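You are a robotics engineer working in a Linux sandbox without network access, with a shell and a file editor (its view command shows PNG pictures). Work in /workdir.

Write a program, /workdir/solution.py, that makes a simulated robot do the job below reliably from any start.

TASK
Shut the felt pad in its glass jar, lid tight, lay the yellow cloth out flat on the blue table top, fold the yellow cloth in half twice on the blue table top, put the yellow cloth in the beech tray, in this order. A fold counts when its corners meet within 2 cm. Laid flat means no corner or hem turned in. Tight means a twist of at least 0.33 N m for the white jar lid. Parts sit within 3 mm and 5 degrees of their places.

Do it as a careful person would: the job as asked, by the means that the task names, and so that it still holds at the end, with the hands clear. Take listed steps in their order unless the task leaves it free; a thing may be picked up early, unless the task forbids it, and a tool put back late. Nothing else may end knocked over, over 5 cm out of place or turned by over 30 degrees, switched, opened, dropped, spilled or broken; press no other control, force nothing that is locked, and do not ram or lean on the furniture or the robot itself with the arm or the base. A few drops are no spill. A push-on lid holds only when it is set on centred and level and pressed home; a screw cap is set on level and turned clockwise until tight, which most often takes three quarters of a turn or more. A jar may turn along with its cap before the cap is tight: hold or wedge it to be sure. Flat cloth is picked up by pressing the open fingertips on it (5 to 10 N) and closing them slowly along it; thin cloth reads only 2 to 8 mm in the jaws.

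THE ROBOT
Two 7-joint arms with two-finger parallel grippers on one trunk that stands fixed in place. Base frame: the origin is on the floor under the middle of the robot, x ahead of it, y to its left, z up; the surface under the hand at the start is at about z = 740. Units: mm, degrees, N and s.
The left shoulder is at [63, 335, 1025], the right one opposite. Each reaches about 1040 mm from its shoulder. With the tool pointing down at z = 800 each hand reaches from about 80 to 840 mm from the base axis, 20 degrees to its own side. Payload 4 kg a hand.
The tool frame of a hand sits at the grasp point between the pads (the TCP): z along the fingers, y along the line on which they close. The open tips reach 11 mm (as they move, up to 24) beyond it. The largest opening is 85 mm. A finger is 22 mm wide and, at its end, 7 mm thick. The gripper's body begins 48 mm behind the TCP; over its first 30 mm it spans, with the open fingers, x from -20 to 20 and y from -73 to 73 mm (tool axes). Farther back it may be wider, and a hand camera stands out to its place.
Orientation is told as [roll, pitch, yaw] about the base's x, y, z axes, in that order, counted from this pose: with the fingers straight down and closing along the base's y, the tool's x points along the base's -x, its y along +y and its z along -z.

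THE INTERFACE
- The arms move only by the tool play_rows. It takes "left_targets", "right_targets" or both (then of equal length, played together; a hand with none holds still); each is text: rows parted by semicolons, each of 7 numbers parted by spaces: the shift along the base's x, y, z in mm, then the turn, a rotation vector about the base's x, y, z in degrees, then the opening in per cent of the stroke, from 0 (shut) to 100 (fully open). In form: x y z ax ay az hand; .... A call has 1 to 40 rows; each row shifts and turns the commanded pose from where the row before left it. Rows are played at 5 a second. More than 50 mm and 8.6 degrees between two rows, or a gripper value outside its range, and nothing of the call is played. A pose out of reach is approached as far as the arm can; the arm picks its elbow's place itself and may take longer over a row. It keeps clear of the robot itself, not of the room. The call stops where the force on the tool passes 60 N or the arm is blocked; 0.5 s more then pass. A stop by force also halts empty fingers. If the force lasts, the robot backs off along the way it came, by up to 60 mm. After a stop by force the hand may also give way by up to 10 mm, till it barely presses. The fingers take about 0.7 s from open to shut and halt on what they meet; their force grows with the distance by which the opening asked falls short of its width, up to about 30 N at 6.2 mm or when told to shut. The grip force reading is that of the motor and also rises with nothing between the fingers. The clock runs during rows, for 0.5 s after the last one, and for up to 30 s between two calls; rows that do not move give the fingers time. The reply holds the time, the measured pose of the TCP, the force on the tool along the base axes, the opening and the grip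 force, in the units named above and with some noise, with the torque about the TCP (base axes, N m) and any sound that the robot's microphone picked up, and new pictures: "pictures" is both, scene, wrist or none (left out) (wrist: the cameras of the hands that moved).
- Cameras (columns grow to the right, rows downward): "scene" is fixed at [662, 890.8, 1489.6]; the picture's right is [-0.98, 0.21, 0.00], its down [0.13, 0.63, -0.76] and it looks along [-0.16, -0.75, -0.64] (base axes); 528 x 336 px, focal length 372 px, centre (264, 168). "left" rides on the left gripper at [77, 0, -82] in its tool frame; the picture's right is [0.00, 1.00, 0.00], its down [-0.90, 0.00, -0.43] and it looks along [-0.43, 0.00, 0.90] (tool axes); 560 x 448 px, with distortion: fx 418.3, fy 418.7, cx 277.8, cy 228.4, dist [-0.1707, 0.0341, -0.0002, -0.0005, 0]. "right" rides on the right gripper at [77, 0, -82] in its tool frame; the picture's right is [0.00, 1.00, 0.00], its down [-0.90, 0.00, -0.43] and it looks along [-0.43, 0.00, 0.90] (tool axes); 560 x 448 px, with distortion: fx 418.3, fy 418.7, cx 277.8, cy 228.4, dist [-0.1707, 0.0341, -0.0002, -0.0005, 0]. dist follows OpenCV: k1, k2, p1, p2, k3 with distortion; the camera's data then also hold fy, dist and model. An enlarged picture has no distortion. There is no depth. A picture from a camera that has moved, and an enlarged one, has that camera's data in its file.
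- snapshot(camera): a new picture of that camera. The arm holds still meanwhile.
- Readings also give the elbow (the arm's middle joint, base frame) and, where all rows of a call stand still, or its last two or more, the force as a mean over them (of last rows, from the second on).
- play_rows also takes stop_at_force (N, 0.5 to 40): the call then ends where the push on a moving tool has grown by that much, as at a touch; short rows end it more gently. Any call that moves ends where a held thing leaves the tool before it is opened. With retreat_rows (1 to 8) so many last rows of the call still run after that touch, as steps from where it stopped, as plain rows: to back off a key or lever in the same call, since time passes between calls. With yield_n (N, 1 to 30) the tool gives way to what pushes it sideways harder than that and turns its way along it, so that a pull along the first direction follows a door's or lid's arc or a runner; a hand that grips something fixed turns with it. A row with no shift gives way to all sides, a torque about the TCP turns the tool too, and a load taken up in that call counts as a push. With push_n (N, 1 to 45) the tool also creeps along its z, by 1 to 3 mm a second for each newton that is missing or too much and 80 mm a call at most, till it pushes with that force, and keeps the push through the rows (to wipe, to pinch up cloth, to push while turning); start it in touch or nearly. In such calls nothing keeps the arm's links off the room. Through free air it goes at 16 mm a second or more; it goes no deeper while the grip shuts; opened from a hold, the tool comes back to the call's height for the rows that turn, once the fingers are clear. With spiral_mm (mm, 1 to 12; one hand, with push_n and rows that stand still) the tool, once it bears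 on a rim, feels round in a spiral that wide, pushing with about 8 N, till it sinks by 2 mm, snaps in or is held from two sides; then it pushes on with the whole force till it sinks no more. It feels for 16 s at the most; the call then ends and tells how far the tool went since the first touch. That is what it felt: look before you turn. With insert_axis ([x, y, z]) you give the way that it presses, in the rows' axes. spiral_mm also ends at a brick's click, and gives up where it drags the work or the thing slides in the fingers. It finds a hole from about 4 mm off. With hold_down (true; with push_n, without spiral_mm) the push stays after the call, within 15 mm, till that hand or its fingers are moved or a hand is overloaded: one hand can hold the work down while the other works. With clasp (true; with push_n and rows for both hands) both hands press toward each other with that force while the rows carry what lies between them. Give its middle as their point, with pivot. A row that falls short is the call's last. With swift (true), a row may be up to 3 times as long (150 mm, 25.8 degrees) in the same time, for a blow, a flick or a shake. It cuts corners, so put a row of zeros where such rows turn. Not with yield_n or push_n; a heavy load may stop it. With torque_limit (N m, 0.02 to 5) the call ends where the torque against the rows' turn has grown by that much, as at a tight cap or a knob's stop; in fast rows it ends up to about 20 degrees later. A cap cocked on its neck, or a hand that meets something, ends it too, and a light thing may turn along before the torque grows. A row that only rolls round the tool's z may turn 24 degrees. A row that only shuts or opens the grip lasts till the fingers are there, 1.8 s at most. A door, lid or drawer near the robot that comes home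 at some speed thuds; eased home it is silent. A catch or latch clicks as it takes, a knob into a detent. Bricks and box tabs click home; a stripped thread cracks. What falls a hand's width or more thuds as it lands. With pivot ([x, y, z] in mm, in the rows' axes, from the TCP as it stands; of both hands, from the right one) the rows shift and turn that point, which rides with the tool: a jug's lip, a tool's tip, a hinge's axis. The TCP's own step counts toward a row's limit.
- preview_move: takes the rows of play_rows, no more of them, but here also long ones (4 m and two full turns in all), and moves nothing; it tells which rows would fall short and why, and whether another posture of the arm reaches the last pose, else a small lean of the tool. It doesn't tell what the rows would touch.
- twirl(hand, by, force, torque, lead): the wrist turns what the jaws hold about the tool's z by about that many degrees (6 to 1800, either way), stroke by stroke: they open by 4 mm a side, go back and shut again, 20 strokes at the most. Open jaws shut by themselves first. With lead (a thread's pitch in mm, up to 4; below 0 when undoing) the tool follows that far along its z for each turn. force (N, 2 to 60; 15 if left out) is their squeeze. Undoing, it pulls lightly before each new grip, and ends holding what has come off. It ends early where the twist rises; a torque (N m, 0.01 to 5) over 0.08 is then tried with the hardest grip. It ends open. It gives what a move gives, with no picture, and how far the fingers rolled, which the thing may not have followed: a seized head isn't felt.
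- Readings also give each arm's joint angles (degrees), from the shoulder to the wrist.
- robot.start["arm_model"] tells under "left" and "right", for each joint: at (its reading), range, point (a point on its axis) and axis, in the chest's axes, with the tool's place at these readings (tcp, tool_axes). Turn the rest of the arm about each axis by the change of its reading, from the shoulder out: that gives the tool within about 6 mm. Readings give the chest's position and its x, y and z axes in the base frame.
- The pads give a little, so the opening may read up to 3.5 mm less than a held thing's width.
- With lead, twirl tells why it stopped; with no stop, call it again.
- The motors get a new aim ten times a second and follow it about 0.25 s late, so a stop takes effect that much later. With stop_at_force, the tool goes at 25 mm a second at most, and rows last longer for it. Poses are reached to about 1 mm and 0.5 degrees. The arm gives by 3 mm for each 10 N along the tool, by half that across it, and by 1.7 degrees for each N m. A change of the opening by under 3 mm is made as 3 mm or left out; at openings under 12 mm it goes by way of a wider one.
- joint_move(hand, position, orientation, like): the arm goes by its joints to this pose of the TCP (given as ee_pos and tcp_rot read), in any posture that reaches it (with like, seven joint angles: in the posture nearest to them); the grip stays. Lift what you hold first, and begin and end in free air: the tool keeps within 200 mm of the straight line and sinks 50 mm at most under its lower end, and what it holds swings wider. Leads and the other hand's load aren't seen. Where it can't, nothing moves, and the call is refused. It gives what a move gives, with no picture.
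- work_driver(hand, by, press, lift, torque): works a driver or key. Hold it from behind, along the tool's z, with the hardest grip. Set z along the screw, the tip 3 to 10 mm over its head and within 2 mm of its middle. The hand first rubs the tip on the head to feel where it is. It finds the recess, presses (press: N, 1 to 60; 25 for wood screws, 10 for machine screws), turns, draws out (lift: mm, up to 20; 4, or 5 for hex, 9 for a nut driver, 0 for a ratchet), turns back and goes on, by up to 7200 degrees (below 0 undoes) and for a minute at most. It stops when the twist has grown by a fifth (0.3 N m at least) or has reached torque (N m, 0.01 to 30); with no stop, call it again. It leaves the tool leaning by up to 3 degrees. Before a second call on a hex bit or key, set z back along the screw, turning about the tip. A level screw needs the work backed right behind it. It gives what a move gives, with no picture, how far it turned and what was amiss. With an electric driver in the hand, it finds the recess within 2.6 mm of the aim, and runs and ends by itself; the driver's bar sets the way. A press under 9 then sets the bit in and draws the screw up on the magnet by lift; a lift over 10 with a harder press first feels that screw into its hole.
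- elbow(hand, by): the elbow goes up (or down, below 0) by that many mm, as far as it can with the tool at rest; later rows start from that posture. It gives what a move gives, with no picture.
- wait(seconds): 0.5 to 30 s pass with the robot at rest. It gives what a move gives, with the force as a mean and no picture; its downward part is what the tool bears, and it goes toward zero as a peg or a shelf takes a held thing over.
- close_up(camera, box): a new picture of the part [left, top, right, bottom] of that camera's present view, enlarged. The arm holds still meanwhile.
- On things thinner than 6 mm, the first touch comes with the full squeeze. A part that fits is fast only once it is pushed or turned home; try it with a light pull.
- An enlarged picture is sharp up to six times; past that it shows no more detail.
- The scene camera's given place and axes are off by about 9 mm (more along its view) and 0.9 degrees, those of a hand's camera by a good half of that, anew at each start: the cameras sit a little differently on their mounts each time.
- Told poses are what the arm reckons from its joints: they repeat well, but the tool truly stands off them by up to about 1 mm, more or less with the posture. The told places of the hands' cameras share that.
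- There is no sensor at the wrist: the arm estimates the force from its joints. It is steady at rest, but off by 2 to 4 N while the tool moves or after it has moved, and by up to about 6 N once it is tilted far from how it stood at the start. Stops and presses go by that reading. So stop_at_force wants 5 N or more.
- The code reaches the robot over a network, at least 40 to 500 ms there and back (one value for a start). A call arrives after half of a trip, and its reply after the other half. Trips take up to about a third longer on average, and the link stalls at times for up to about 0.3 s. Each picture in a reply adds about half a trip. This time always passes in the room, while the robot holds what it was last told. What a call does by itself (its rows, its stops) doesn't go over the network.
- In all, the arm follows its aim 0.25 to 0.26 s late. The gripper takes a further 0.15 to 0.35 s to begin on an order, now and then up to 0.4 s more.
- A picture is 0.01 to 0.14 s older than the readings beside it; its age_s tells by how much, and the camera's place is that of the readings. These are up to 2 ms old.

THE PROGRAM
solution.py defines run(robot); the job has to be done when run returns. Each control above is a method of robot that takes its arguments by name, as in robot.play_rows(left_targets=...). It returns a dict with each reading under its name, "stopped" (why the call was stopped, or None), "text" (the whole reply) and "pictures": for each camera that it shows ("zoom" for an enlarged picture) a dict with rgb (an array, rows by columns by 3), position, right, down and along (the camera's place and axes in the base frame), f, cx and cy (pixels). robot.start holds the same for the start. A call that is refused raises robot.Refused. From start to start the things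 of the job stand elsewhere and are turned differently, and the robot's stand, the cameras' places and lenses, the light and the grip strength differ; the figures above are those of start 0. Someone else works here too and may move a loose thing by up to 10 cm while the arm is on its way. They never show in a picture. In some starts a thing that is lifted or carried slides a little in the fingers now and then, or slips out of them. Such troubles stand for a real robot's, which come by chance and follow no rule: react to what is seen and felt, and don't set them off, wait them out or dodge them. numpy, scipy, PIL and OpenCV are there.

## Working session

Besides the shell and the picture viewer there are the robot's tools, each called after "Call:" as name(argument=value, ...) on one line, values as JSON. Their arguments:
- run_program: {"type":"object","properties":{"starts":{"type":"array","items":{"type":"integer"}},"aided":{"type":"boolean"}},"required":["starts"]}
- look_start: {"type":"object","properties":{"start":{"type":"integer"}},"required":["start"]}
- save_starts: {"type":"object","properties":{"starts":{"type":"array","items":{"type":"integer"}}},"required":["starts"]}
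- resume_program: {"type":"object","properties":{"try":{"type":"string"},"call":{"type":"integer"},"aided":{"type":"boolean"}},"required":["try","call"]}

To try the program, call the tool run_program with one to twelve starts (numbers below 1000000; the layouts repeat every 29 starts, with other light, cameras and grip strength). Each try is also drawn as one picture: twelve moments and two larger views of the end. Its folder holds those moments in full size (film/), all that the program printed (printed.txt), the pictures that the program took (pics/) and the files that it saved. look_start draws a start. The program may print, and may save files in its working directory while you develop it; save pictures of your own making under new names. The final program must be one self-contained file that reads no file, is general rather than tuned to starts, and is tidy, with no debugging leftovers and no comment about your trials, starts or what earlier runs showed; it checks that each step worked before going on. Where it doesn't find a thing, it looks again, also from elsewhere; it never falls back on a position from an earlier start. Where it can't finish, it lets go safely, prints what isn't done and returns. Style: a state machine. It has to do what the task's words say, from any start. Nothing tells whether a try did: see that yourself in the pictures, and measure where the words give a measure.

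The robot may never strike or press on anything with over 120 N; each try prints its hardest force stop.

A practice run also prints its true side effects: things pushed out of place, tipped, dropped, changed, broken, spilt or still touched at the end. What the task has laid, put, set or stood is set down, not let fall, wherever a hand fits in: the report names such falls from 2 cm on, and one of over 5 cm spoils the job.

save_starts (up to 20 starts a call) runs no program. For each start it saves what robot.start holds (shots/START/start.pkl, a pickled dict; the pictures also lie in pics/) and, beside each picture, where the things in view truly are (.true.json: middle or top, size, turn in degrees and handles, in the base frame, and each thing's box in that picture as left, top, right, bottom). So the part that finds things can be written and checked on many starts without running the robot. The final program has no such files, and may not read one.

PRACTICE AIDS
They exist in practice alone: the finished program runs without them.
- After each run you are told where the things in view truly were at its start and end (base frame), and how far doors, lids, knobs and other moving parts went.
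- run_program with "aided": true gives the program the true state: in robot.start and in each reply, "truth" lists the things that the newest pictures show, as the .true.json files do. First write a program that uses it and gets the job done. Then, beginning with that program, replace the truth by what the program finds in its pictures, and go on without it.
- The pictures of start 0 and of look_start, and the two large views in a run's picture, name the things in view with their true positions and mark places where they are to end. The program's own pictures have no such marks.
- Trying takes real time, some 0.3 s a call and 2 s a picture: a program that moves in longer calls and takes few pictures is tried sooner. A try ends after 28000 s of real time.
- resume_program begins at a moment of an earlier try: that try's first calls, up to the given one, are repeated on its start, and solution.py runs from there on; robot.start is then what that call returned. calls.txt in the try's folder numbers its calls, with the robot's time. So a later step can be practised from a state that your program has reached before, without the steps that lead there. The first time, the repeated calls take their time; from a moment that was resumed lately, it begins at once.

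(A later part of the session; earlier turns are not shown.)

```bash
cd /workdir && cat src/h_job.py && cat src/dev.py && cat src/exp17.py && cat src/exp18.py && cat src/p.py
```

```text
# ---------------------------------------------------------------- the job

class Job:
    """The state machine. Each state does one step, checks it, and names the next state."""

    TRIES = {"begin": 3, "search": 8, "calibrate": 4, "stand_jar": 8, "free_things": 4, "pad": 8, "lid": 8, "tighten": 5,
             "park": 4, "flatten": 110, "second_fold": 20, "stow": 24, "check": 12, "unfold": 20}

    def __init__(self, robot):
        self.cell = Cell(robot)
        self.cloth = ClothWork(self.cell)
        self.jar = None
        self.calibrated = []
        self.swept = self.tugged = False
        self.tries = dict.fromkeys(self.TRIES, 0)
        self.to_do = ["the pad is not in the jar", "the lid is not tight", "the cloth has not lain flat",
                      "the cloth is not folded twice", "the cloth is not in the tray"]

    def run(self, state="begin"):
        while state and self.tries[state] < self.TRIES[state]:
            self.tries[state] += 1
            try:
                state = getattr(self, state)()
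            except Trouble as trouble:
                print(f"{state}: {trouble}")
                self.make_safe()
                state = self.after_trouble(state)
        self.make_safe()
        print("Not done: " + "; ".join(self.to_do) if self.to_do else "The job is done.")

    def make_safe(self):
        try:
            self.cell.let_go()
        except Trouble as trouble:
            print(f"letting go: {trouble}")

    def after_trouble(self, state):
        if state in ("calibrate", "stand_jar", "free_things", "pad", "lid", "tighten", "park"):
            return "search"
        if state == "unfold" or not self.cloth.folded and state in ("second_fold", "stow", "check"):
            self.cloth.folded = None
            return "flatten"
        return state

    def done(self, text):
        if text in self.to_do:
            self.to_do.remove(text)

    def begin(self):
        self.cell.find_top()
        for side in sorted(SIDES, key=lambda side: -abs(self.cell.top.rest(side).heading)):
            self.cell.arms.swing(side, self.cell.top.rest(side))
        self.cell.find_top()
        return "search"

    def search(self):
        cell = self.cell
        shut = SHUT_JAR in cell.places
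        if not cell.search((SHUT_JAR,) if shut else (JAR, PAD, LID)):
            if not cell.tray or not cell.outline or not cell.places:
                raise Trouble("not all the things show")
            return "free_things"
        self.jar = self.jar or JarWork(cell)
        if shut:
            return "tighten" if "the lid is not tight" in self.to_do else "park"
        return "calibrate" if not self.calibrated else "stand_jar"

    def calibrate(self):
        side = OTHER[self.jar.hand] if self.calibrated else self.jar.hand
        self.cell.calibrate(side, known=bool(self.calibrated))
        self.calibrated.append(side)
        return "pad" if len(self.calibrated) == 2 else "stand_jar"

    def stand_jar(self):
        if not self.jar.stand_jar(JAR):
            return "free_things"
        return "pad" if len(self.calibrated) == 2 else "calibrate"

    def free_things(self):
        outline = self.cloth.look()
        self.cloth.shove(outline)
        return "search"

    def pad(self):
        if not self.jar.pad_is_in():
            if not self.jar.fetch(PAD):
                return "free_things"
            self.jar.put_pad_in()
            return "pad"
        self.done("the pad is not in the jar")
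        del self.cell.places[PAD]
        return "lid"

    def lid(self):
        if not self.jar.fetch(LID):
            return "free_things"
        self.jar.screw_lid_on()
        return "tighten"

    def tighten(self):
        if not self.jar.stand_jar(SHUT_JAR):
            return "free_things"
        if not self.jar.tighten(0.6 if self.tries["tighten"] < 3 else 0.48):
            return "tighten"
        self.done("the lid is not tight")
        return "park"

    def park(self):
        return "flatten" if self.jar.park() else "free_things"

    def flatten(self):
        outline = self.cloth.look()
        if is_flat(outline) and self.cell.top.margin(outline.points) > 0.0:
            self.done("the cloth has not lain flat")
            if self.cloth.fold(outline):
                return "second_fold"
        elif dog_ears(outline) and not self.swept:
            self.swept = True
            self.cloth.sweep(dog_ears(outline), outline)
            return "flatten"
        self.swept = False
        self.cloth.spread_out(outline)
        return "flatten"

    def second_fold(self):
        outline = self.cloth.look(TOP + 3.0)
        if self.cloth.folded.miss(outline) > 15.0 or not self.cloth.fold(outline):
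            return "unfold"
        self.tugged = False
        return "stow"

    def stow(self):
        self.cell.look_at_tray()
        outline = self.cloth.look(TOP + 5.0)
        if self.cloth.folded.miss(outline) > 21.0:
            return "unfold"
        if self.cloth.tow(outline, partial(tows, self.cell.top, self.cell.tray)):
            return "check"
        if self.tugged or not self.cloth.tow(outline, tugs):
            return "unfold"
        self.tugged = True
        return "stow"

    def unfold(self):
        self.cloth.unfold(self.cell.outline)
        return "flatten"

    def check(self):
        outline = self.cloth.look(TRAY_FLOOR + 5.0)
        if self.cell.tray.margin(outline.points) < 6.0 or self.cloth.folded.miss(outline) > 18.0:
            return "unfold"
        self.done("the cloth is not folded twice")
        self.done("the cloth is not in the tray")
        return None


def run(robot):
    Job(robot).run()


# ================================================================ dev only
import os, time, json, pickle, sys, traceback
LOG = open('log.txt', 'w')
START = int(os.path.basename(os.getcwd()).split('start')[-1]) if 'start' in os.path.basename(os.getcwd()) else -1
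np.set_printoptions(precision=1, suppress=True, linewidth=200)
def log(*a): print(*a, file=LOG, flush=True)
class Enough(BaseException): pass
class Spy:
    def __init__(s, robot):
        s._r = robot; s.start = robot.start; s.Refused = robot.Refused; s.n = 0; s.truth = {}; s.t0 = time.time(); s.clock = 0
        s._see(robot.start)
    def _see(s, r):
        for x in r.get('truth') or []: s.truth[x['name']] = x
    def __getattr__(s, name):
        def f(**k):
            s.n += 1
            who = '<'.join([fr.name for fr in traceback.extract_stack()[::-1] if fr.name not in ('f', 'w', 'call', 'play', 'go', 'can_play', '<genexpr>', '<listcomp>', '<dictcomp>')][:2])
            opt = {a: b for a, b in k.items() if not a.endswith('_targets') and (a, b) != ('pictures', 'none') and a != 'insert_axis'}
            try: r = getattr(s._r, name)(**k)
            except s.Refused as e:
                log(f'[{s.n}] {name} {who} {opt} REFUSED {e}'); s.n -= 1; raise
            if name == 'preview_move':
                if 'fall short' in r['text']: log(f'[{s.n}] PREVIEW {who}', r['text'].replace('\n', ' | ').replace('hand would fall short', '').replace('; another posture of the arm reaches the last pose', '')[:230])
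                return r
            s._see(r); s.clock = r.get('clock') or s.clock
            hands = [h for h in SIDES if h + '_targets' in k or k.get('hand') == h]
            n = max([k[h + '_targets'].count(';') + 1 for h in SIDES if h + '_targets' in k], default=0)
            o = f"[{s.n}] {r.get('clock')}s {name if name != 'play_rows' else str(n) + 'r'} {who} {opt if opt and name != 'joint_move' else ''}"
            if 'left_ee_pos' in r:
                for h in hands:
                    P = read_pose(r, h)
                    o += f" |{h[0]} {P.p} h{P.heading:.0f} l{P.lean.round().astype(int)} F{np.array(r[h+'_contact_force'])} Mz{r[h+'_moment'][2]} gap {r[h+'_finger_gap']}/{r[h+'_grasp_force']:.0f}"
            extra = [l for l in r['text'].split('\n') if l.strip() and not l.startswith(('left_', 'right_', 'clock', 'chest', 'taken')) and 'joints allow' not in l]
            if extra and name not in ('snapshot', 'close_up'): o += '\n      ! ' + ' | '.join(extra)[:260]
            log(o)
            return r
        return f
SPY = None; REC = []; JOB = None
LIMIT = float(os.environ.get('LIMIT', 0)) or None
def tcloth():
    c = SPY.truth.get('yellow cloth')
    if not c: return None
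    q = np.array(c['own_corners']); d = cdist(q, q)
    return f"open {c['lies_open']} top {c['top_z']} q {q.astype(int).tolist()} sides {[int(d[i, (i + 1) % 4]) for i in range(4)]} diag {int(d[0, 2])},{int(d[1, 3])}"
def tthing(n):
    t = SPY.truth.get(n)
    return t and f"{n[-3:]} {t['centre']} yaw {t['yaw']} tilt {t['tilt']}"
NAMES = {'jar': 'glass jar', 'pad': 'felt pad', 'lid': 'white jar lid', 'shut jar': 'white jar lid'}
def hook(owner, name, after=None, before=None):
    f = owner[name] if isinstance(owner, dict) else getattr(owner, name)
    def w(*a, **k):
        if before: before(*a, **k)
        r = f(*a, **k)
        if after: after(r, *a, **k)
        return r
    if isinstance(owner, dict): owner[name] = w
    else: setattr(owner, name, w)
def rec(kind, **k):
    REC.append(dict(kind=kind, n=SPY.n, clock=SPY.clock, truth=dict(SPY.truth), **k)); pickle.dump(REC, open('rec.pkl', 'wb'))
def err(disc, xy):
    t = SPY.truth.get(NAMES[disc.name]); return t and (xy - np.array(t['centre'][:2]))
LAST = {}
def _view(r, cell, cam): LAST['view'] = dict(picture=r.picture, mount=cell.mounts[cam].copy(), cast=np.array(cell.casts[cam]), cam=cam)
def _look(o, cloth, *a):
    c = o.corners(); T = cloth.cell.top
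    log(f'  LOOK share {o.share:.3f} whole {o.whole} flat {is_flat(o)} sides {sides_of(c).round()} miss {cloth.folded and round(min(999, cloth.folded.miss(o)))} TRUE', tcloth())
    px = View(LAST['view']['picture'], LAST['view']['mount']).pixels(np.column_stack([o.points, np.full(len(o.points), TOP)]))
    box = np.clip([*px.min(0) - 25, *px.max(0) + 25], 0, [560, 448, 560, 448]).astype(int).tolist()
    zoom = SPY.close_up(camera=LAST['view']['cam'], box=box)['pictures']['zoom']
    rec('look', zoom=zoom, points=o.points, view=LAST['view'], top=(T.centre, T.u, T.half), trail=cloth.trail, size=cloth.folded and ((360, 180) if len(cloth.folded.sides) == 2 else (187, 177)), crease=cloth.folded and cloth.folded.crease, sides=cloth.folded and cloth.folded.sides, tray=(cloth.cell.tray.centre, cloth.cell.tray.u))
def _pinch(cloth, p):
    T = cloth.cell.top; fold = not next(iter(p.carry.holds.values())).gather
    log('  PLAN', f"fold {fold} span {p.carry.span:.0f}->{p.lay.span} cost {p.cost:.0f} turn {p.carry.turn:.0f}{' flip' * (p.flipped and not fold)}{' whole' * p.lay.iron} way {wrap(bearing(p.lane.way)-bearing(T.u)):.0f} edge {T.local(p.lane.edge).astype(int)}",
        ' '.join(f"{s[0]}{T.local(h.point).astype(int)} cl{wrap(bearing(h.closing)-bearing(T.u)):.0f} tilt{norm(h.lean):.0f}" for s, h in p.carry.holds.items()))
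    rec('plan', holds={s: (h.point, h.closing) for s, h in p.carry.holds.items()}, edge=p.lane.edge, way=p.lane.way, fold=fold, span=p.lay.span, cost=p.cost, turn=p.carry.turn)
BASE = 0
def plain(x):
    import dataclasses
    if isinstance(x, Disc): return ('Disc', x.name)
    if dataclasses.is_dataclass(x): return ('DC', type(x).__name__, {f.name: plain(getattr(x, f.name)) for f in dataclasses.fields(x)})
    if isinstance(x, dict): return {plain(k): plain(v) for k, v in x.items()}
    return x
def fancy(x):
    if isinstance(x, tuple) and len(x) and isinstance(x[0], str) and x[0] == 'Disc': return {d.name: d for d in SHOWN}[x[1]]
    if isinstance(x, tuple) and len(x) and isinstance(x[0], str) and x[0] == 'DC': return globals()[x[1]](**fancy(x[2]))
    if isinstance(x, dict): return {fancy(k): fancy(v) for k, v in x.items()}
    return x
STATES = {}
def save_state(job, name):
    import copy
    own = lambda o, skip: {k: v for k, v in vars(o).items() if k not in skip}
    STATES[SPY.n + BASE] = copy.deepcopy(plain(dict(state=name, cell=own(job.cell, ('arms',)), asked=job.cell.arms.asked, hand=job.jar and job.jar.hand,
                         cloth=own(job.cloth, ('cell', 'arms')), job=own(job, ('cell', 'cloth', 'jar')))))
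    pickle.dump(STATES, open('states.pkl', 'wb'))
def load_state(robot, run, n):
    global BASE
    BASE = n; S = fancy(pickle.load(open(f'/workdir/runs/{run}/states.pkl', 'rb'))[n]); job = Job(robot)
    vars(job.cell).update(S['cell']); vars(job.cloth).update(S['cloth']); vars(job).update(S['job']); job.cell.arms.asked = S['asked']
    job.tries = dict.fromkeys(Job.TRIES, 0)
    if S['hand']: job.jar = JarWork(job.cell); job.jar.hand = S['hand']
    return job, S['state']
def _state(name):
    def before(job):
        log(f'STATE {name} n={SPY.n + BASE} t={SPY.clock} real={time.time() - SPY.t0:.0f}')
        save_state(job, name)
        if STOP(name, SPY.clock): raise Enough()
    return before
STOP = lambda name, clock: clock > 660
for _n in Job.TRIES:
    if hasattr(Job, _n): hook(Job, _n, before=_state(_n))
hook(Cell, 'view', _view)
hook(globals(), 'edge_costs', lambda r, T, z: log('  EDGES', dict(zip(wrap(r[0] - bearing(T.u)).round().tolist(), r[1].round().tolist()))))
hook(Cell, 'search', lambda r, c, discs: log('  SEARCH', r, 'top', c.top.centre, f'{bearing(c.top.u):.1f}', c.top.half, 'tray', c.tray and (c.tray.centre, round(bearing(c.tray.u))), (SPY.truth.get('beech tray') or {}).get('centre'), (SPY.truth.get('beech tray') or {}).get('yaw'), {d.name: err(d, xy) for d, xy in c.places.items()}))
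hook(globals(), 'find_disc', lambda r, v, d, t, near=None, within=130., least=1., tray=None: within < 30 and log(f'  DISC {d.name} within {within} score {r[1]:.2f} err', err(d, r[0])))
hook(Cell, 'spot', lambda r, c, d, *a: log(f'  SPOT {d.name} gone {r:.1f} err', err(d, c.places[d]), *[tthing(n) for n in ('glass jar', 'white jar lid') if d is SHUT_JAR]))
hook(Cell, 'calibrate', lambda r, c, side, known: log('  CAL', side, c.mounts[side][:3], np.array2string(c.mounts[side][3:], precision=2), 'err', err(JAR, c.places[JAR])))
hook(ClothWork, 'look', _look)
hook(ClothWork, 'lay_down', before=_pinch)
hook(globals(), 'routes_to_tow', lambda r, T, o, cr, f: log('  STOW', len(r), r and (list(r[0][0]), len(r[0][1]), 'turn', round(wrap(bearing(r[0][2]) - bearing(cr))))))
hook(ClothWork, 'sweep', before=lambda c, cs, o: (log('  SWEEP', len(cs), [round(o.depth(x.point)) for x in cs]), rec('sweep', at=[x.point for x in cs])))
hook(ClothWork, 'stretch', lambda r, c, p: log(f'  STRETCH {p.carry.span:.0f} -> {p.carry.span * p.carry.spread:.0f}'))
_print = print
def print(*a, **k):
    _print(*a, **k)
    if 'file' not in k: _print('PRINT', *a, file=LOG, flush=True)
_run = run
def main(robot): _run(robot)
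def run(robot):
    global SPY
    SPY = Spy(robot)
    try: main(SPY)
    except Enough: log('ENOUGH')
    except Exception: log(traceback.format_exc()); print('EXC')
    log('END', SPY.clock, f'real {time.time() - SPY.t0:.0f}')

STOP = lambda name, clock: name == 'flatten' and clock > 1150
MODE = dict(tags=(), pics=(), name='')
def PEEKAT(c, tag):
    A = c.arms
    if tag not in MODE['tags'] + MODE['pics']: return
    if tag in MODE['pics']:
        ims = [SPY.snapshot(camera=s)['pictures'][s]['rgb'][:, :, ::-1] for s in SIDES]
        cv2.imwrite(f'my_{SPY.n:03d}_{tag}_{MODE["name"]}.png', np.vstack(ims))
    else: SPY.snapshot(camera='scene')
    log('   now', tag, *[f"{s[0]} {A.gap(s)}/{A.grip(s):.0f}" for s in SIDES], tcloth())
hook(Job, 'flatten', before=lambda job: MODE.update(tags=('ironed',), pics=(), name='fl'))
hook(Job, 'second_fold', before=lambda job: MODE.update(tags=('half', 'landed'), pics=('shut', 'hung'), name='f2'))
hook(Job, 'stow', before=lambda job: MODE.update(tags=('half', 'shut', 'opened'), pics=(), name='st'))

STOP = lambda name, clock: False
def truthq():
    return np.array(SPY.truth['yellow cloth']['own_corners'], float)
def show(tag, cam='scene'):
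    SPY.snapshot(camera=cam); q = truthq(); T = JOB.cell.top
    L = np.column_stack([T.local(q), q[:, 2] - TOP]).round().astype(int)
    log('PRINT', f'{tag:34s}', *[str(p.tolist()) for p in L], 'max', round(cdist(q, q).max()), 'top', SPY.truth['yellow cloth']['top_z'], 'open', SPY.truth['yellow cloth']['lies_open'])
    return q
def rub(xy, shift, force=5.0, gap=0.0, speed=30.0, level=TOP + 4.0, turn=0.0, side=None, keep=False):
    c = JOB.cloth; cell = c.cell; A = c.arms; side = side or cell.nearer(xy)
    offers = [Pose(at(xy, level), azimuth(side, xy) + s, ray(azimuth(side, xy)) * t, abs(s) / 10 + t).carrying([0, 0, tip_length(gap)]) for s in (0, 45, -45, 90, -90) for t in (0, 8, 16, 24)]
    pose = cell.table().first(side, offers, gap)
    c.set_on({side: pose}, gap)
    free = A.force(side)[2]
    A.play({side: [Step(rows=9)]}, push_n=force + max(0, free), insert_axis=DOWN)
    p0 = A.pose(side); f0 = A.force(side)
    A.play({side: [Step(replace(p0, p=p0.p + at(shift, 0), heading=p0.heading + turn), speed=speed), Step(rows=2)]}, **(dict(push_n=force + max(0, free), insert_axis=DOWN) if keep else {}))
    log(f'   rub z {p0.p[2] - 24 - TOP:.1f} free {free} F {f0} -> {A.force(side)}')
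    A.play({side: [Step(A.pose(side).raised(70.0), speed=150.0)]})
def look(tag, level=TOP + 4.0):
    o = JOB.cloth.look(level); return o, show(tag)
def main(robot):
    global JOB, P
    P = PS[int(os.path.basename(os.getcwd())[:3]) - FIRST]
    JOB, state = load_state(robot, P['run'], P['n'])
    P['do']()
def top_corner(q): return q[np.argmax(q[:, 2])]
def quarter_tests(moves, level=TOP + 8):
    for name, where, mv, force in moves:
        o, q = look('look', level - 3)
        cr = JOB.cloth.folded.crease; lat = left_of(cr) * JOB.cloth.folded.sides[0]
        xy = q[:, :2].mean(0) + cr * where[0] - lat * where[1]
        shift = cr * mv[0] - lat * mv[1]
        rub(xy, shift, force, level=level); show(f'{name} {JOB.cell.top.local(JOB.cell.top.centre + shift).round()} {force}N')
def e1():
    c = JOB.cloth; o, q = look('strip')
    c.fold(o)
    quarter_tests([('corner out', (28, 28), (-12, 0), 4), ('corner in', (28, 28), (12, 0), 4), ('corner lat out', (28, 28), (0, -12), 4), ('corner lat in', (28, 28), (0, 12), 4),
                   ('crease1 side out', (28, 170), (-12, 0), 4), ('crease1 side in', (28, 170), (12, 0), 4), ('crease1 lat in', (28, 170), (0, 12), 4), ('crease1 lat out', (28, 170), (0, -12), 4),
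                   ('corner out hard', (28, 28), (-12, 0), 10), ('middle in', (90, 90), (20, 0), 4), ('crease2 drag', (165, 90), (60, 0), 5)])
    look('end')
def e2():
    c = JOB.cloth; o, q = look('strip'); cr = c.folded.crease; lat = left_of(cr); mid = o.middle
    for name, where, mv in [('corner out', (-70, 150), (-14, 0)), ('corner in', (-70, 150), (14, 0)), ('corner lat out', (-70, 150), (0, 12)), ('corner lat in', (-70, 150), (0, -12)),
                            ('middle out', (-65, 0), (-14, 0)), ('middle in', (0, 0), (14, 0)), ('middle in', (40, 0), (14, 0)), ('middle out', (40, 0), (-14, 0)), ('crease drag', (82, 0), (70, 0)), ('crease lat', (82, 150), (0, 50))]:
        shift = cr * mv[0] + lat * mv[1]
        rub(c.cell.outline.middle + cr * where[0] + lat * where[1], shift, 4.0); show(f'{name} {c.cell.top.local(c.cell.top.centre + shift).round()}')
        if 'crease' in name or name == 'corner lat in' or name == 'middle in': look('look')
FIRST = 69
R = dict(run='068_start122', n=213)
PS = [dict(R, do=e1), dict(R, do=e2)]
```

```bash
cd /workdir && cat src/b_view.py src/c_shape.py src/e_cell.py
```

```text
# ---------------------------------------------------------------- pictures

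class View:
    """A picture with its camera. `mount` corrects the told camera: a shift (mm) and a turn (degrees) in its axes."""

    def __init__(self, picture, mount=np.zeros(6), cast=(0.0, 0.0)):
        self.picture, self.cast = picture, np.array(cast, np.float32)
        told = np.array([picture["right"], picture["down"], picture["along"]], float).T
        self.position = np.asarray(picture["position"], float) + told @ mount[:3]
        self.axes = told @ cv2.Rodrigues(np.radians(mount[3:]))[0]
        self.lens = np.array([[picture["f"], 0.0, picture["cx"]], [0.0, picture.get("fy", picture["f"]), picture["cy"]],
                              [0.0, 0.0, 1.0]])
        self.distortion = np.array(picture.get("dist", np.zeros(5)), float)

    def pixels(self, points):
        """Where these points show in the picture."""
        local = (np.asarray(points, float) - self.position) @ self.axes
        plane = np.clip(local[..., :2] / np.maximum(local[..., 2:], 1e-3), -1.5, 1.5)
        x, y, r2 = plane[..., 0], plane[..., 1], (plane ** 2).sum(-1)
        k1, k2, p1, p2, k3 = self.distortion
        scale = 1.0 + r2 * (k1 + r2 * (k2 + r2 * k3))
        bent = np.stack([x * scale + 2 * p1 * x * y + p2 * (r2 + 2 * x * x),
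                         y * scale + p1 * (r2 + 2 * y * y) + 2 * p2 * x * y], -1)
        return np.where(r2[..., None] < 1.5, bent * np.diag(self.lens)[:2] + self.lens[:2, 2] - 0.5, -1e3)

    def ground(self, pixels, z):
        """Where the rays through these pixels meet the level z."""
        plane = cv2.undistortPoints(np.asarray(pixels, float).reshape(-1, 1, 2) + 0.5, self.lens, self.distortion)[:, 0]
        rays = np.column_stack([plane, np.ones(len(plane))]) @ self.axes.T
        return (self.position + rays * (z - self.position[2]) / np.minimum(rays[:, 2:], -1e-3))[:, :2]

    def sample(self, image, xy, z):
        """The image's values at a grid of places on the level z; zero where the picture ends."""
        places = np.concatenate([xy, np.full(xy.shape[:-1] + (1,), z)], -1)
        return cv2.remap(image.astype(np.float32), self.pixels(places).astype(np.float32), None, cv2.INTER_LINEAR)

    @cached_property
    def logs(self):
        return np.log(cv2.GaussianBlur(self.picture["rgb"].astype(np.float32), (0, 0), 0.7) + 4.0)

    @cached_property
    def tints(self):
        """How red (against green) and how yellow (green against blue) each pixel is; grey has neither."""
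        return -np.diff(self.logs, axis=2) - self.cast

    @cached_property
    def light(self):
        """Brightness on a log scale, counted from that of the blue top."""
        light = self.logs.mean(2)
        return light - np.median(light[self.blue] if self.blue.any() else light)

    @cached_property
    def blue(self):
        return (self.tints.sum(2) < -0.42) & (self.picture["rgb"][..., 2] > 35)

    @cached_property
    def yellow(self):
        red, yellow = self.tints.transpose(2, 0, 1)
        return (yellow > 0.22) & (red < 0.42 * yellow) & (red > -0.05) & (self.light > -1.3)

    @cached_property
    def wooden(self):
        red, yellow = self.tints.transpose(2, 0, 1)
        return (yellow > 0.18) & (red >= 0.42 * yellow) & (self.light > -1.0)

    @cached_property
    def orange(self):
        return self.wooden & (self.tints.sum(2) > 0.68)

    @cached_property
    def white(self):
        return (np.abs(self.tints).max(2) < 0.14) & (self.light > 0.1)

    @cached_property
    def hidden(self):
        """Where the black fingers or the picture's border hide the top."""
        grey = (np.abs(self.tints).max(2) < 0.2) & (self.light < 0.3)
        grey = ndimage.binary_opening(grey, iterations=2)
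        labels = ndimage.label(grey)[0]
        hidden = np.isin(labels, labels[-3][labels[-3] > 0])
        hidden[[0, -1]] = hidden[:, [0, -1]] = True
        return hidden

    def colour_cast(self):
        """The camera's cast, told by the blue top; None if too little of it shows."""
        if self.blue.sum() < 6000:
            return None
        return self.cast + np.median(self.tints[self.blue], axis=0) - BLUE_TINTS


def blobs(mask, least=20):
    """The outlines of a mask's patches in pixels, the largest first."""
    outlines = cv2.findContours(mask.astype(np.uint8), cv2.RETR_EXTERNAL, cv2.CHAIN_APPROX_NONE)[0]
    return [outline[:, 0] for outline in sorted(outlines, key=cv2.contourArea, reverse=True)
            if cv2.contourArea(outline) >= least]


@dataclass(frozen=True)
class Disc:
    """A round thing: the level at which it is looked for and its radius there, its outer radius and its height,
    the TCP's level for gripping it, and the opening asked for then."""
    name: str
    level: float
    mark: float
    radius: float
    height: float
    grip: float
    squeeze: float


JAR = Disc("jar", TOP + 60.0, 25.3, 29.0, 60.0, TOP + 48.0, 0.0)
PAD = Disc("pad", TOP + 14.0, 17.0, 17.0, 24.0, TOP + 37.0, 27.0)
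LID = Disc("lid", TOP + 13.5, 29.0, 29.3, 14.0, TOP + 23.0, 0.0)
SHUT_JAR = Disc("shut jar", TOP + 63.0, 29.0, 29.3, 66.0, TOP + 48.0, 0.0)
SHOWN = {JAR: 0.36, PAD: 0.3, LID: 0.5, SHUT_JAR: 0.5}  # the least score of a thing that is there


def find_disc(view, disc, table, near=None, within=130.0, least=1.0, tray=None):
    """The middle of the jar's dark rim, the white lid or the orange pad, and how well it shows (0 to 1).
    The part `least` of it has to be in the picture. It is not looked for in the tray."""
    step, area = (1.0, table) if near is None else (0.5, Patch(near, table.u, np.full(2, within)))
    xy = area.grid(step, 45.0)
    r = np.hypot(*np.meshgrid(*[np.arange(-44.0, 44.1, step)] * 2)).astype(np.float32)
    if disc is JAR:
        size = int(9 / step) | 1
        lines = cv2.morphologyEx(view.sample(view.light, xy, disc.level), cv2.MORPH_BLACKHAT, np.ones((size, size)))
        image, inner = np.clip(lines / 0.35, 0.0, 1.0), np.exp(-((r - disc.mark) / 1.2) ** 2)
        outer = ((np.abs(r - disc.mark) > 4.0) & (np.abs(r - disc.mark) < 9.0)).astype(np.float32)
    else:
        image = view.sample(view.orange if disc is PAD else view.white, xy, disc.level)
        inner, outer = (r < disc.mark).astype(np.float32), ((r > disc.mark) & (r < disc.mark + 12.0)).astype(np.float32)
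    shown = view.sample(np.ones(view.light.shape), xy, disc.level)
    means = [cv2.filter2D(image, -1, part) / np.maximum(cv2.filter2D(shown, -1, part), least * part.sum())
             for part in (inner, outer)]
    score = means[0] - means[1]
    score[(np.abs(table.local(xy)) > table.half - 8.0).any(-1) | (np.abs(area.local(xy)) > area.half).any(-1)] = 0.0
    if tray:
        score[(np.abs(tray.local(xy)) < tray.half + 15.0).all(-1)] = 0.0
    best = np.unravel_index(score.argmax(), score.shape)
    weights = np.clip(score - 0.9 * score[best], 0.0, None) * (np.linalg.norm(xy - xy[best], axis=-1) < 12.0) + 1e-12
    return (xy * weights[..., None]).sum((0, 1)) / weights.sum(), float(score[best])


def find_tray(view, table):
    """The tray by its rim, or None if it does not show whole."""
    xy = table.grid(2.0, 30.0)
    wood = ndimage.binary_fill_holes(view.sample(view.wooden, xy, TRAY_RIM) > 0.5)
    found = blobs(cv2.morphologyEx(wood.astype(np.uint8), cv2.MORPH_OPEN,
                                   cv2.getStructuringElement(cv2.MORPH_ELLIPSE, (31, 31))))
    tray = Patch.around(xy[found[0][:, 1], found[0][:, 0]]) if found else None
    return replace(tray, half=TRAY_HALF) if tray and np.abs(tray.half - TRAY_HALF).max() < 15.0 else None


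@dataclass
class Corner:
    """A place on the cloth's outline to take it by: the way along the line to be held, the way into the cloth,
    and the best angle between the latter and the line on which the fingers close. The fingers stand `inset` along
    that line, the outer one `outer` into the cloth. An `exact` pinch can't be turned or shifted to fit."""
    point: np.ndarray
    along: np.ndarray
    inward: np.ndarray
    angle: float = 0.0
    inset: float = 9.0
    outer: float = 7.0
    exact: bool = False
    loose: bool = False
    roll: float = 0.0


@dataclass
class Outline:
    """The cloth's outline, anticlockwise at steps of 2 mm, and whether all of it showed."""
    points: np.ndarray
    whole: bool = True

    @staticmethod
    def through(points, whole=True):
        points = np.vstack([points, points[:1]])
        lengths = np.concatenate([[0.0], np.cumsum(np.linalg.norm(np.diff(points, axis=0), axis=1))])
        marks = np.arange(0.0, lengths[-1], 2.0)
        return Outline(np.column_stack([np.interp(marks, lengths, points[:, k]) for k in (0, 1)]), whole)

    @staticmethod
    def find(view, table, level=TOP + 2.0):
        xy = table.grid(1.0, 60.0)
        yellow = ndimage.binary_closing(view.yellow, iterations=2)
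        yellow &= ndimage.binary_dilation(ndimage.binary_erosion(yellow, iterations=2), iterations=5)
        found = blobs(view.sample(yellow, xy, level) > 0.5, least=2500)
        if not found:
            return None
        rows, columns = found[0][::-1, 1], found[0][::-1, 0]
        hidden = view.sample(ndimage.binary_dilation(view.hidden, iterations=3), xy[rows, columns][None], level)[0] > 0
        on_top = (np.abs(table.local(xy[rows, columns])) < table.half - 8.0).all(1)
        points = ndimage.gaussian_filter1d(xy[rows, columns], 1.2, axis=0, mode="wrap")
        return Outline.through(points, not (hidden & on_top).any())

    @property
    def share(self):
        """The part of the cloth's full area that the outline encloses."""
        return cv2.contourArea(self.points.astype(np.float32)) / CLOTH.prod()

    @property
    def middle(self):
        moments = cv2.moments(self.points.astype(np.float32))
        return np.array([moments["m10"], moments["m01"]]) / moments["m00"]

    def depth(self, xy):
        """How far inside of the outline a place lies."""
        return cv2.pointPolygonTest(self.points.astype(np.float32), (float(xy[0]), float(xy[1])), True)

    def stretch(self, index, sense, start, end):
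        """The points from start to end mm on from the index, forward (sense 1) or back (sense -1)."""
        return self.points[(index + sense * np.arange(int(start / 2), int(end / 2) + 1)) % len(self.points)]

    def way(self, index, sense, start=6.0, end=36.0):
        """The way that the outline takes from the index."""
        run = self.stretch(index, sense, start, end)
        return unit(run[len(run) // 2:].mean(0) - run[:len(run) // 2].mean(0))

    def angle(self, index):
        """The inner angle of the outline at the index."""
        return (bearing(self.way(index, -1)) - bearing(self.way(index, 1))) % 360.0

    def tips(self, reach=7, apart=17):
        """The indices of the outline's outer corners, judged over `reach` steps to each side and so many steps apart."""
        before, after = self.points - np.roll(self.points, reach, 0), np.roll(self.points, -reach, 0) - self.points
        turns = wrap(np.degrees(np.arctan2(after[:, 1], after[:, 0]) - np.arctan2(before[:, 1], before[:, 0])))
        return np.flatnonzero((turns > 25.0) & (turns == ndimage.maximum_filter1d(turns, apart, mode="wrap")))

    def stagger(self, corner):
        """How far apart the tips of the layers show round this corner of a folded cloth."""
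        tips = self.points[self.tips(3, 7)]
        tips = tips[np.linalg.norm(tips - corner, axis=1) < 70.0]
        return cdist(tips, tips).max() if len(tips) else np.inf

    def straight(self, index, sense):
        """For how many mm the outline runs on from the index without a bend."""
        run = self.stretch(index, sense, 0.0, 410.0) - self.points[index]
        bows = np.abs(run @ left_of(units(run).T)) * (np.arange(len(run))[:, None] <= np.arange(len(run)))
        bent = bows.max(0) > 4.0 + 0.035 * np.linalg.norm(run, axis=1)
        return 2.0 * (np.argmax(bent) - 1 if bent.any() else len(run) - 1)

    def corner(self, first, second):
        """The corner that points out between two ways at right angles, by the stretches of outline next to it."""
        index = int((self.points @ (first + second)).argmax())
        near = self.stretch(index, 1, -40.0, 40.0)
        return first * np.percentile(near @ first, 88) + second * np.percentile(near @ second, 88)

    def corners(self):
        """The four corners of a roughly square-cornered outline, anticlockwise, starting with a long side."""
        box = Patch.around(self.points)
        return np.array([self.corner(box.u * i, box.v * j) for i, j in ((-1, -1), (1, -1), (1, 1), (-1, 1))])


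def sides_of(corners):
    return np.linalg.norm(np.roll(corners, -1, 0) - corners, axis=1)


def side_corners(corners, k):
    """The two corners of the side from the k-th corner of a rectangle to the next."""
    along = unit(corners[(k + 1) % 4] - corners[k])
    return [Corner(corners[k], along, left_of(along)), Corner(corners[(k + 1) % 4], -along, left_of(along))]


# ---------------------------------------------------------------- looking about

def view_offers(side, target, distance, spin_by=0.0, aim=(17.0, 0.0), slant=0.0):
    """Poses from which the hand's camera sees the target, as nearly `slant` from straight above as may be."""
    way = azimuth(side, target)
    for angle in np.arange(-16.0, 57.0, 8.0):
        down, out = ray(angle)
        lean = ray(way) * angle + turned(np.array(aim), way + spin_by)
        if norm(lean) < 66.0:
            yield Pose(target - distance * at(ray(way) * out, -down), way + spin_by, lean, abs(angle - slant)).carrying(CAMERA)


class Cell:
    """The arms and cameras, and what is known of the top and the things on it."""

    def __init__(self, robot):
        self.arms = Arms(robot)
        self.mounts = {camera: np.zeros(6) for camera in SIDES + ("scene",)}
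        self.casts = {camera: np.zeros(2) for camera in self.mounts}
        self.top = self.tray = self.outline = None
        self.blue, self.places = [], {}

    def table(self, without=(), cloth=False):
        """The top with the things that the hands have to keep off."""
        things = [[*xy, TOP + disc.height, disc.radius] for disc, xy in self.places.items() if disc not in without]
        if self.tray:
            rim = Outline.through(replace(self.tray, half=self.tray.half - 4.0).corners).points[::8]
            things += [[*xy, TRAY_RIM, 7.0] for xy in rim]
        if cloth and self.outline:
            spots = np.vstack([self.outline.points[::7], Patch.around(self.outline.points).grid(25.0).reshape(-1, 2)])
            depths = [self.outline.depth(xy) for xy in spots]
            things += [[*xy, TOP + min(25.0 + 1.2 * depth, 85.0), min(depth, 17.0) + 1.0]
                       for xy, depth in zip(spots, depths) if depth > -1.0]
        return replace(self.top, things=np.reshape(things, (-1, 4)))

    def nearer(self, xy):
        return min(SIDES, key=lambda side: norm(xy - SHOULDER[side][:2]))

    def view(self, camera):
        """The camera's picture from the newest reply, or else a new one."""
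        picture = (self.arms.reply.get("pictures") or {}).get(camera)
        if picture is None:
            picture = self.arms.call("snapshot", camera=camera)["pictures"][camera]
        cast = View(picture, cast=self.casts[camera]).colour_cast()
        if cast is not None:
            self.casts[camera] = cast
        return View(picture, self.mounts[camera], self.casts[camera])

    def enlarged(self, camera, view, outline):
        """The part of the camera's view that holds this outline."""
        pixels = view.pixels([at(xy, TOP) for xy in outline.points[::4]])
        box = np.clip([*pixels.min(0) - 25.0, *pixels.max(0) + 25.0], 0.0, np.tile(view.light.shape[::-1], 2))
        picture = self.arms.call("close_up", camera=camera, box=box.astype(int).tolist())["pictures"]["zoom"]
        return View(picture, self.mounts[camera], self.casts[camera])

    def away(self, side):
        return norm(self.arms.pose(side).p - self.top.rest(side).p) > 20.0

    def retire(self, sides=SIDES):
        """Takes these hands to rest: together, or else one by one, if need be by the joints."""
        arms = self.arms
        ways = {side: self.top.way(side, arms.pose(side), self.top.rest(side)) for side in sides if self.away(side)}
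        if ways and arms.can_play(ways):
            return arms.go(ways, tolerance=15.0)
        for side in sorted(ways, key=lambda side: not arms.can_play({side: ways[side]})):
            if arms.can_play({side: ways[side]}):
                arms.go({side: ways[side]}, tolerance=15.0)
            else:
                arms.swing(side, self.top.rest(side))

    def travel(self, goals, gap=STROKE, pictures="none"):
        """Takes empty hands to their goals, and any other to rest. Tells whether there was a way."""
        for _ in range(2):
            ways = {side: self.top.way(side, self.arms.pose(side), goals.get(side) or self.top.rest(side), gap) + [Step(rows=2)]
                    for side in SIDES if side in goals or self.away(side)}
            if self.arms.can_play(ways):
                self.arms.go(ways, pictures=pictures)
                return True
            self.retire()
        return False

    def look(self, side, target, distance, **how):
        """The view of a hand's camera on the target from this far or a little more; None if the hand can't get there."""
        for further in (0.0, 70.0, 140.0, 210.0):
            pose = self.table().first(side, view_offers(side, target, distance + further, **how))
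            if pose and pose.p[2] > TOP + 120.0 and self.travel({side: pose}, pictures="wrist"):
                return self.view(side)
        return None

    def find_top(self):
        """A first idea of the blue top, from the fixed camera; the arms may hide parts of it, each time others."""
        view = self.view("scene")
        self.blue += [view.ground(blob, TOP) for blob in blobs(ndimage.binary_opening(view.blue), least=600)[:2]]
        if not self.blue:
            raise Trouble("the blue top does not show")
        fits = (Table.around(np.vstack(parts)) for count in (1, 2, 3) for parts in itertools.combinations(self.blue, count))
        self.top = min(fits, key=lambda top: norm(top.half - TOP_HALF))

    def survey(self, shift=0.0):
        """Looks over the whole top, and measures it and the tray. Returns the views."""
        views = []
        for part in (0.5, 0.0, -0.55):
            xy = self.top.point(part * self.top.half[0] + shift, 0.0)
            views.append(self.look(self.nearer(xy), at(xy, TOP), 620.0, slant=8.0 + abs(shift) / 8.0))
        views = list(filter(None, views))
        if len(views) < 2:
            raise Trouble("the top can't be looked over")
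        edges = [view.ground(blob, TOP) for view in views for blob in blobs(ndimage.binary_opening(view.blue, iterations=2), 1500)]
        self.top = Table.around(np.vstack([edge for edge in edges if self.top.margin(edge.mean(0)) > 0.0]))
        self.tray = next(filter(None, (find_tray(view, self.top) for view in views)), self.tray)
        outlines = list(filter(None, (Outline.find(view, self.top) for view in views)))
        self.outline = max(outlines, key=lambda outline: (outline.whole, outline.share), default=None)
        return views

    def search(self, discs):
        """Looks for these things all over the top, from other places each time, till all have shown."""
        for shift in (0.0, -110.0, 110.0):
            views = self.survey(shift)
            found = {disc: max((find_disc(view, disc, self.top, tray=self.tray) for view in views), key=lambda hit: hit[1])
                     for disc in discs}
            self.places = {disc: xy for disc, (xy, score) in found.items() if score > SHOWN[disc]}
            if len(self.places) == len(discs) and self.tray:
                return True
        return False

    def spot(self, disc, view):
        """Looks for the thing near its last place; notes and returns how far it has gone, or raises Trouble."""
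        xy, score = find_disc(view, disc, self.top, self.places[disc]) if view else (None, 0.0)
        if score < SHOWN[disc]:
            raise Trouble(f"the {disc.name} does not show where it was")
        gone, self.places[disc] = norm(xy - self.places[disc]), xy
        return gone

    def calibrate(self, side, known):
        """Finds how the hand's camera truly sits, from views of the jar's rim; `known`: the jar's place is known well."""
        sights = []
        for distance, spin_by, aim in ((520.0, 0.0, (12.0, 20.0)), (520.0, 0.0, (12.0, -20.0)), (230.0, -60.0, (8.0, -12.0)),
                                       (230.0, 0.0, (34.0, 0.0)), (230.0, 60.0, (8.0, 12.0))):
            view = self.look(side, at(self.places[JAR], JAR.level), distance, spin_by=spin_by, aim=aim)
            if view is None:
                continue
            guesses = [View(view.picture, np.array([0.0, 0.0, forward, 0.0, 0.0, 0.0]), view.cast) for forward in range(-24, 25, 8)]
            (xy, score), view = max(((find_disc(guess, JAR, self.top, self.places[JAR], 40.0), guess) for guess in guesses),
                                    key=lambda hit: hit[0][1])
            if score > SHOWN[JAR]:
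                rim = at(xy, JAR.level)
                sights.append((view.picture, view.pixels(rim), 0.5 + norm(rim - view.position) / 700.0))

        def misfit(x):
            misses = [(View(picture, x[:6]).ground(pixel, JAR.level)[0] - self.places[JAR] - x[6:]) / spread
                      for picture, pixel, spread in sights]
            return np.concatenate(misses + [x[:3] / [3.5, 3.5, 7.0], x[3:6] / 0.4, x[6:] / (1.0 if known else 30.0)])

        fit = least_squares(misfit, np.zeros(8))
        if len(sights) >= (2 if known else 3) and np.abs(fit.fun[:-8]).max() < 3.5:
            self.mounts[side], self.places[JAR] = fit.x[:6], self.places[JAR] + fit.x[6:]
        elif not known:
            raise Trouble(f"the views of the jar from the {side} hand do not agree")

    def look_at_cloth(self, near, level, closely):
        """The cloth's whole outline, seen from above, and if wished enlarged; it is looked for round `near` first."""
        side, best = self.nearer(near), None
        for hand, distance, spin_by in ((side, 620.0, 0.0), (side, 680.0, 0.0), (side, 680.0, 40.0), (OTHER[side], 680.0, 0.0)):
            view = self.look(hand, at(near, TOP), distance, spin_by=spin_by, aim=(20.0, 0.0), slant=8.0)
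            outline = view and Outline.find(view, self.top, level)
            if outline:
                best, near = outline, Patch.around(outline.points).centre
                if outline.whole:
                    best = closely and Outline.find(self.enlarged(hand, view, outline), self.top, level) or outline
                    break
        if best is None:
            self.survey()
            best = self.outline
        if best is None:
            raise Trouble("the cloth does not show")
        self.outline = best
        return best

    def look_at_tray(self):
        view = self.look(self.nearer(self.tray.centre), at(self.tray.centre, TOP), 560.0, slant=8.0)
        tray = view and find_tray(view, self.top)
        if tray:
            self.tray = tray
        else:
            self.survey()

    def let_go(self):
        """Sets down whatever the hands may hold, opens them and takes them up."""
        arms = self.arms
        shut = [side for side in SIDES if arms.asked[side] < arms.gap(side) - 1.0]
        if shut and self.top:
            inward = max(60.0 - self.top.half[1] - self.top.local(arms.pose(side).p)[1] for side in shut)
            if inward > 45.0:
                arms.play({side: [Step(arms.pose(side).shifted(at(self.top.v * (inward + 60.0), 0.0)), speed=100.0)] for side in shut})
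            for side in shut:
                pose = arms.pose(side)
                arms.play({side: [Step(pose.raised(min(0.0, TOP + 27.0 - pose.p[2])), speed=100.0)]}, stop_at_force=7.0)
        arms.play({side: [Step(gap=min(STROKE, max(arms.gap(side) + 22.0, PINCH)), rows=5, ramp=True)] for side in SIDES})
        low = [side for side in SIDES if arms.pose(side).p[2] < TRAVEL]
        if low:
            arms.play({side: [Step(arms.pose(side).shifted(-45.0 * arms.pose(side).axes[:, 2] + 10.0 * UP), speed=100.0),
                              Step(arms.pose(side).shifted(-45.0 * arms.pose(side).axes[:, 2] + 110.0 * UP))] for side in low})
```

```bash
cd /workdir && python tools/sum.py 068 | cut -c1-260 | head -150; cat tools/b.sh; cat tools/ed.py
```

```text
068 118 <search 16> <pad 66> <lid 92> !lid: the lid did not sit level on the jar! <search 142> <pad 152> <lid 152> <tighte 205> <park 269> <flatte 289> 0.26 [188S t16 w90] >288 0.69xx [290 t-60f w90] 0.66 [260 t-17f w90] 0.69 [306S t-91W w-180] >306x 0.99 SW1 
068 119 <search 16> <pad 69> <lid 113> !lid: the lid did not sit level on the jar! <search 165> <pad 176> <lid 176> !lid: the lid did not sit level on the jar! <search 232> <pad 243> <lid 243> !lid: the lid did not sit level on the jar! <search 297> <pad 307> 
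068 120 <search 15> <pad 80> <lid 103> <tighte 159> <park 224> <flatte 245> 0.24 [125S t-10 w-180] >275 0.41 [344S t-86W w90] >373 0.46 [288 t52 w0] 0.86xxxx [293 t5 w-180] 0.92 SW2 0.90 [294 t85 w0] 0.88 [334S t-2W w-180] >334 1.01xxxxxxxxxxxx [337S t-1W w-18
068 122 <search 16> <pad 72> <lid 101> <tighte 174> <park 260> <flatte 280> 0.26 [100S t3f w90] >104 0.35 [135 t-33f w90] 0.53 [207 t83 w90] 0.64 [316S t96W w90] >317 1.00 SW1 0.99F [FOLD 330 t1 w90] <second 589> 0.50(est 4 true 4,11) [FOLD 160 t-0 w0] <stow 6
068 126 <search 15> <pad 78> <lid 101> <tighte 145> <park 206> <flatte 225> 0.26 [206S t-59 w-180] >346 0.46 [157 t15f w-180] 0.56 [154S t-7f w-180] >198 0.60 [0 t73 w-180] 0.38 [284S t-73W w-180] >294 0.70 [343S t12W w0] >345 0.99 SW1 1.00 [353S t-4W w0] >359
068 127 <search 15> <pad 64> <lid 88> <tighte 138> <park 210> <flatte 230> 0.21xx [183S t-59 w-180] >366 0.42xxxxxxxx [312S t-24W w0] >337 0.79xxxx [309S t2W w0] >330 0.86xxxxx [342S t2W w0] >362 0.82 [287S t-4W w0] >329 0.74 [295S t-59W w90] >314 0.84xxxx [32
068 131 <search 13> <pad 82> <lid 110> <tighte 174> <park 244> <flatte 262> 0.19 [96S t7f w-180] >257 0.33 [231 t-20f w-180] 0.40 [224S t87W w0] >244 0.81 [304S t2W w0] >312 0.74 [271 t-6f w-180] !flatten: the fingers caught no cloth! 0.74 [286 t-7f w-180] 0.5
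068 132 <search 13> <pad 66> <lid 95> <tighte 153> <park 223> <flatte 243> 0.23 [149S t-33 w-180] >214 0.28 [153 t-45f w-180] 0.54 [169 t-86 w-180] 0.71 [280 t2f w-180] 0.70 [289S t-1W w0] !flatten: the fingers caught no cloth! 0.69 [294S t-2W w0] >294 0.88 [3
068 135 <search 16> <pad 74> <lid 104> <tighte 170> !tighten: the jar has been moved! <search 205> <tighte 216> <park 275> <flatte 297> 0.21 [144S t47f w90] >233 0.51xxxxxx [273 t44f w90] 0.61 [337S t112W w0] >355x 1.00 SW2 1.00xxxxxxxxxxxxxxxxxxxxxxxxxxxxxxxx
068 136 <search 18> <pad 76> <lid 102> <tighte 152> <park 223> <flatte 247> 0.23 [130S t61 w90] >189 0.37 [239 t-58f w90] 0.47 [158 t-111 w90] 0.66 [326S t-87W w90] >331 1.00 SW1 1.01F [FOLD 332 t2 w90] <second 560> 0.50(est 4 true 1,6)xxxxxxxx <unfold 573>xxx
068 138 <search 16> <pad 80> <lid 108> <tighte 153> !tighten: joint_move was refused: it found no way there; noth! <search 213> <tighte 223> <park 278> <flatte 298> 0.21 [168S t-33f w0] >366 0.41 [270S t29W w-180] >286 0.80x [309 t1 w-180] 0.78xxxx [258S t74W 
068 140 <search 16> <pad 73> !pad: the jar is not where it was! <search 104> <pad 115> <lid 143> LOST !lid: stopped in row 7 (left hand): the held thing left the t! <search 162> <pad 173> <lid 173> <tighte 235> <park 304> <flatte 326> 0.26 [178S t-13 w-180] >2
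#!/bin/bash
# build: b.sh [extra files...]
cd /workdir/src; cat [a-h]_*.py "$@" > ../solution.py; cd ..; python -m py_compile solution.py && python -m pyflakes solution.py 2>/dev/null | grep -v "imported but\|redefinition" | head; wc -l solution.py; date
def sub(f, old, new, count=1):
    p='/workdir/src/'+f; s=open(p).read()
    assert old in s, (f, old[:70])
    assert count!=1 or s.count(old)==1, (f,'ambiguous',old[:70])
    open(p,'w').write(s.replace(old,new))
def between(f, a, b, new):
    p='/workdir/src/'+f; s=open(p).read()
    i=s.index(a); j=s.index(b,i) if b else len(s)
    open(p,'w').write(s[:i]+new+s[j:])
```

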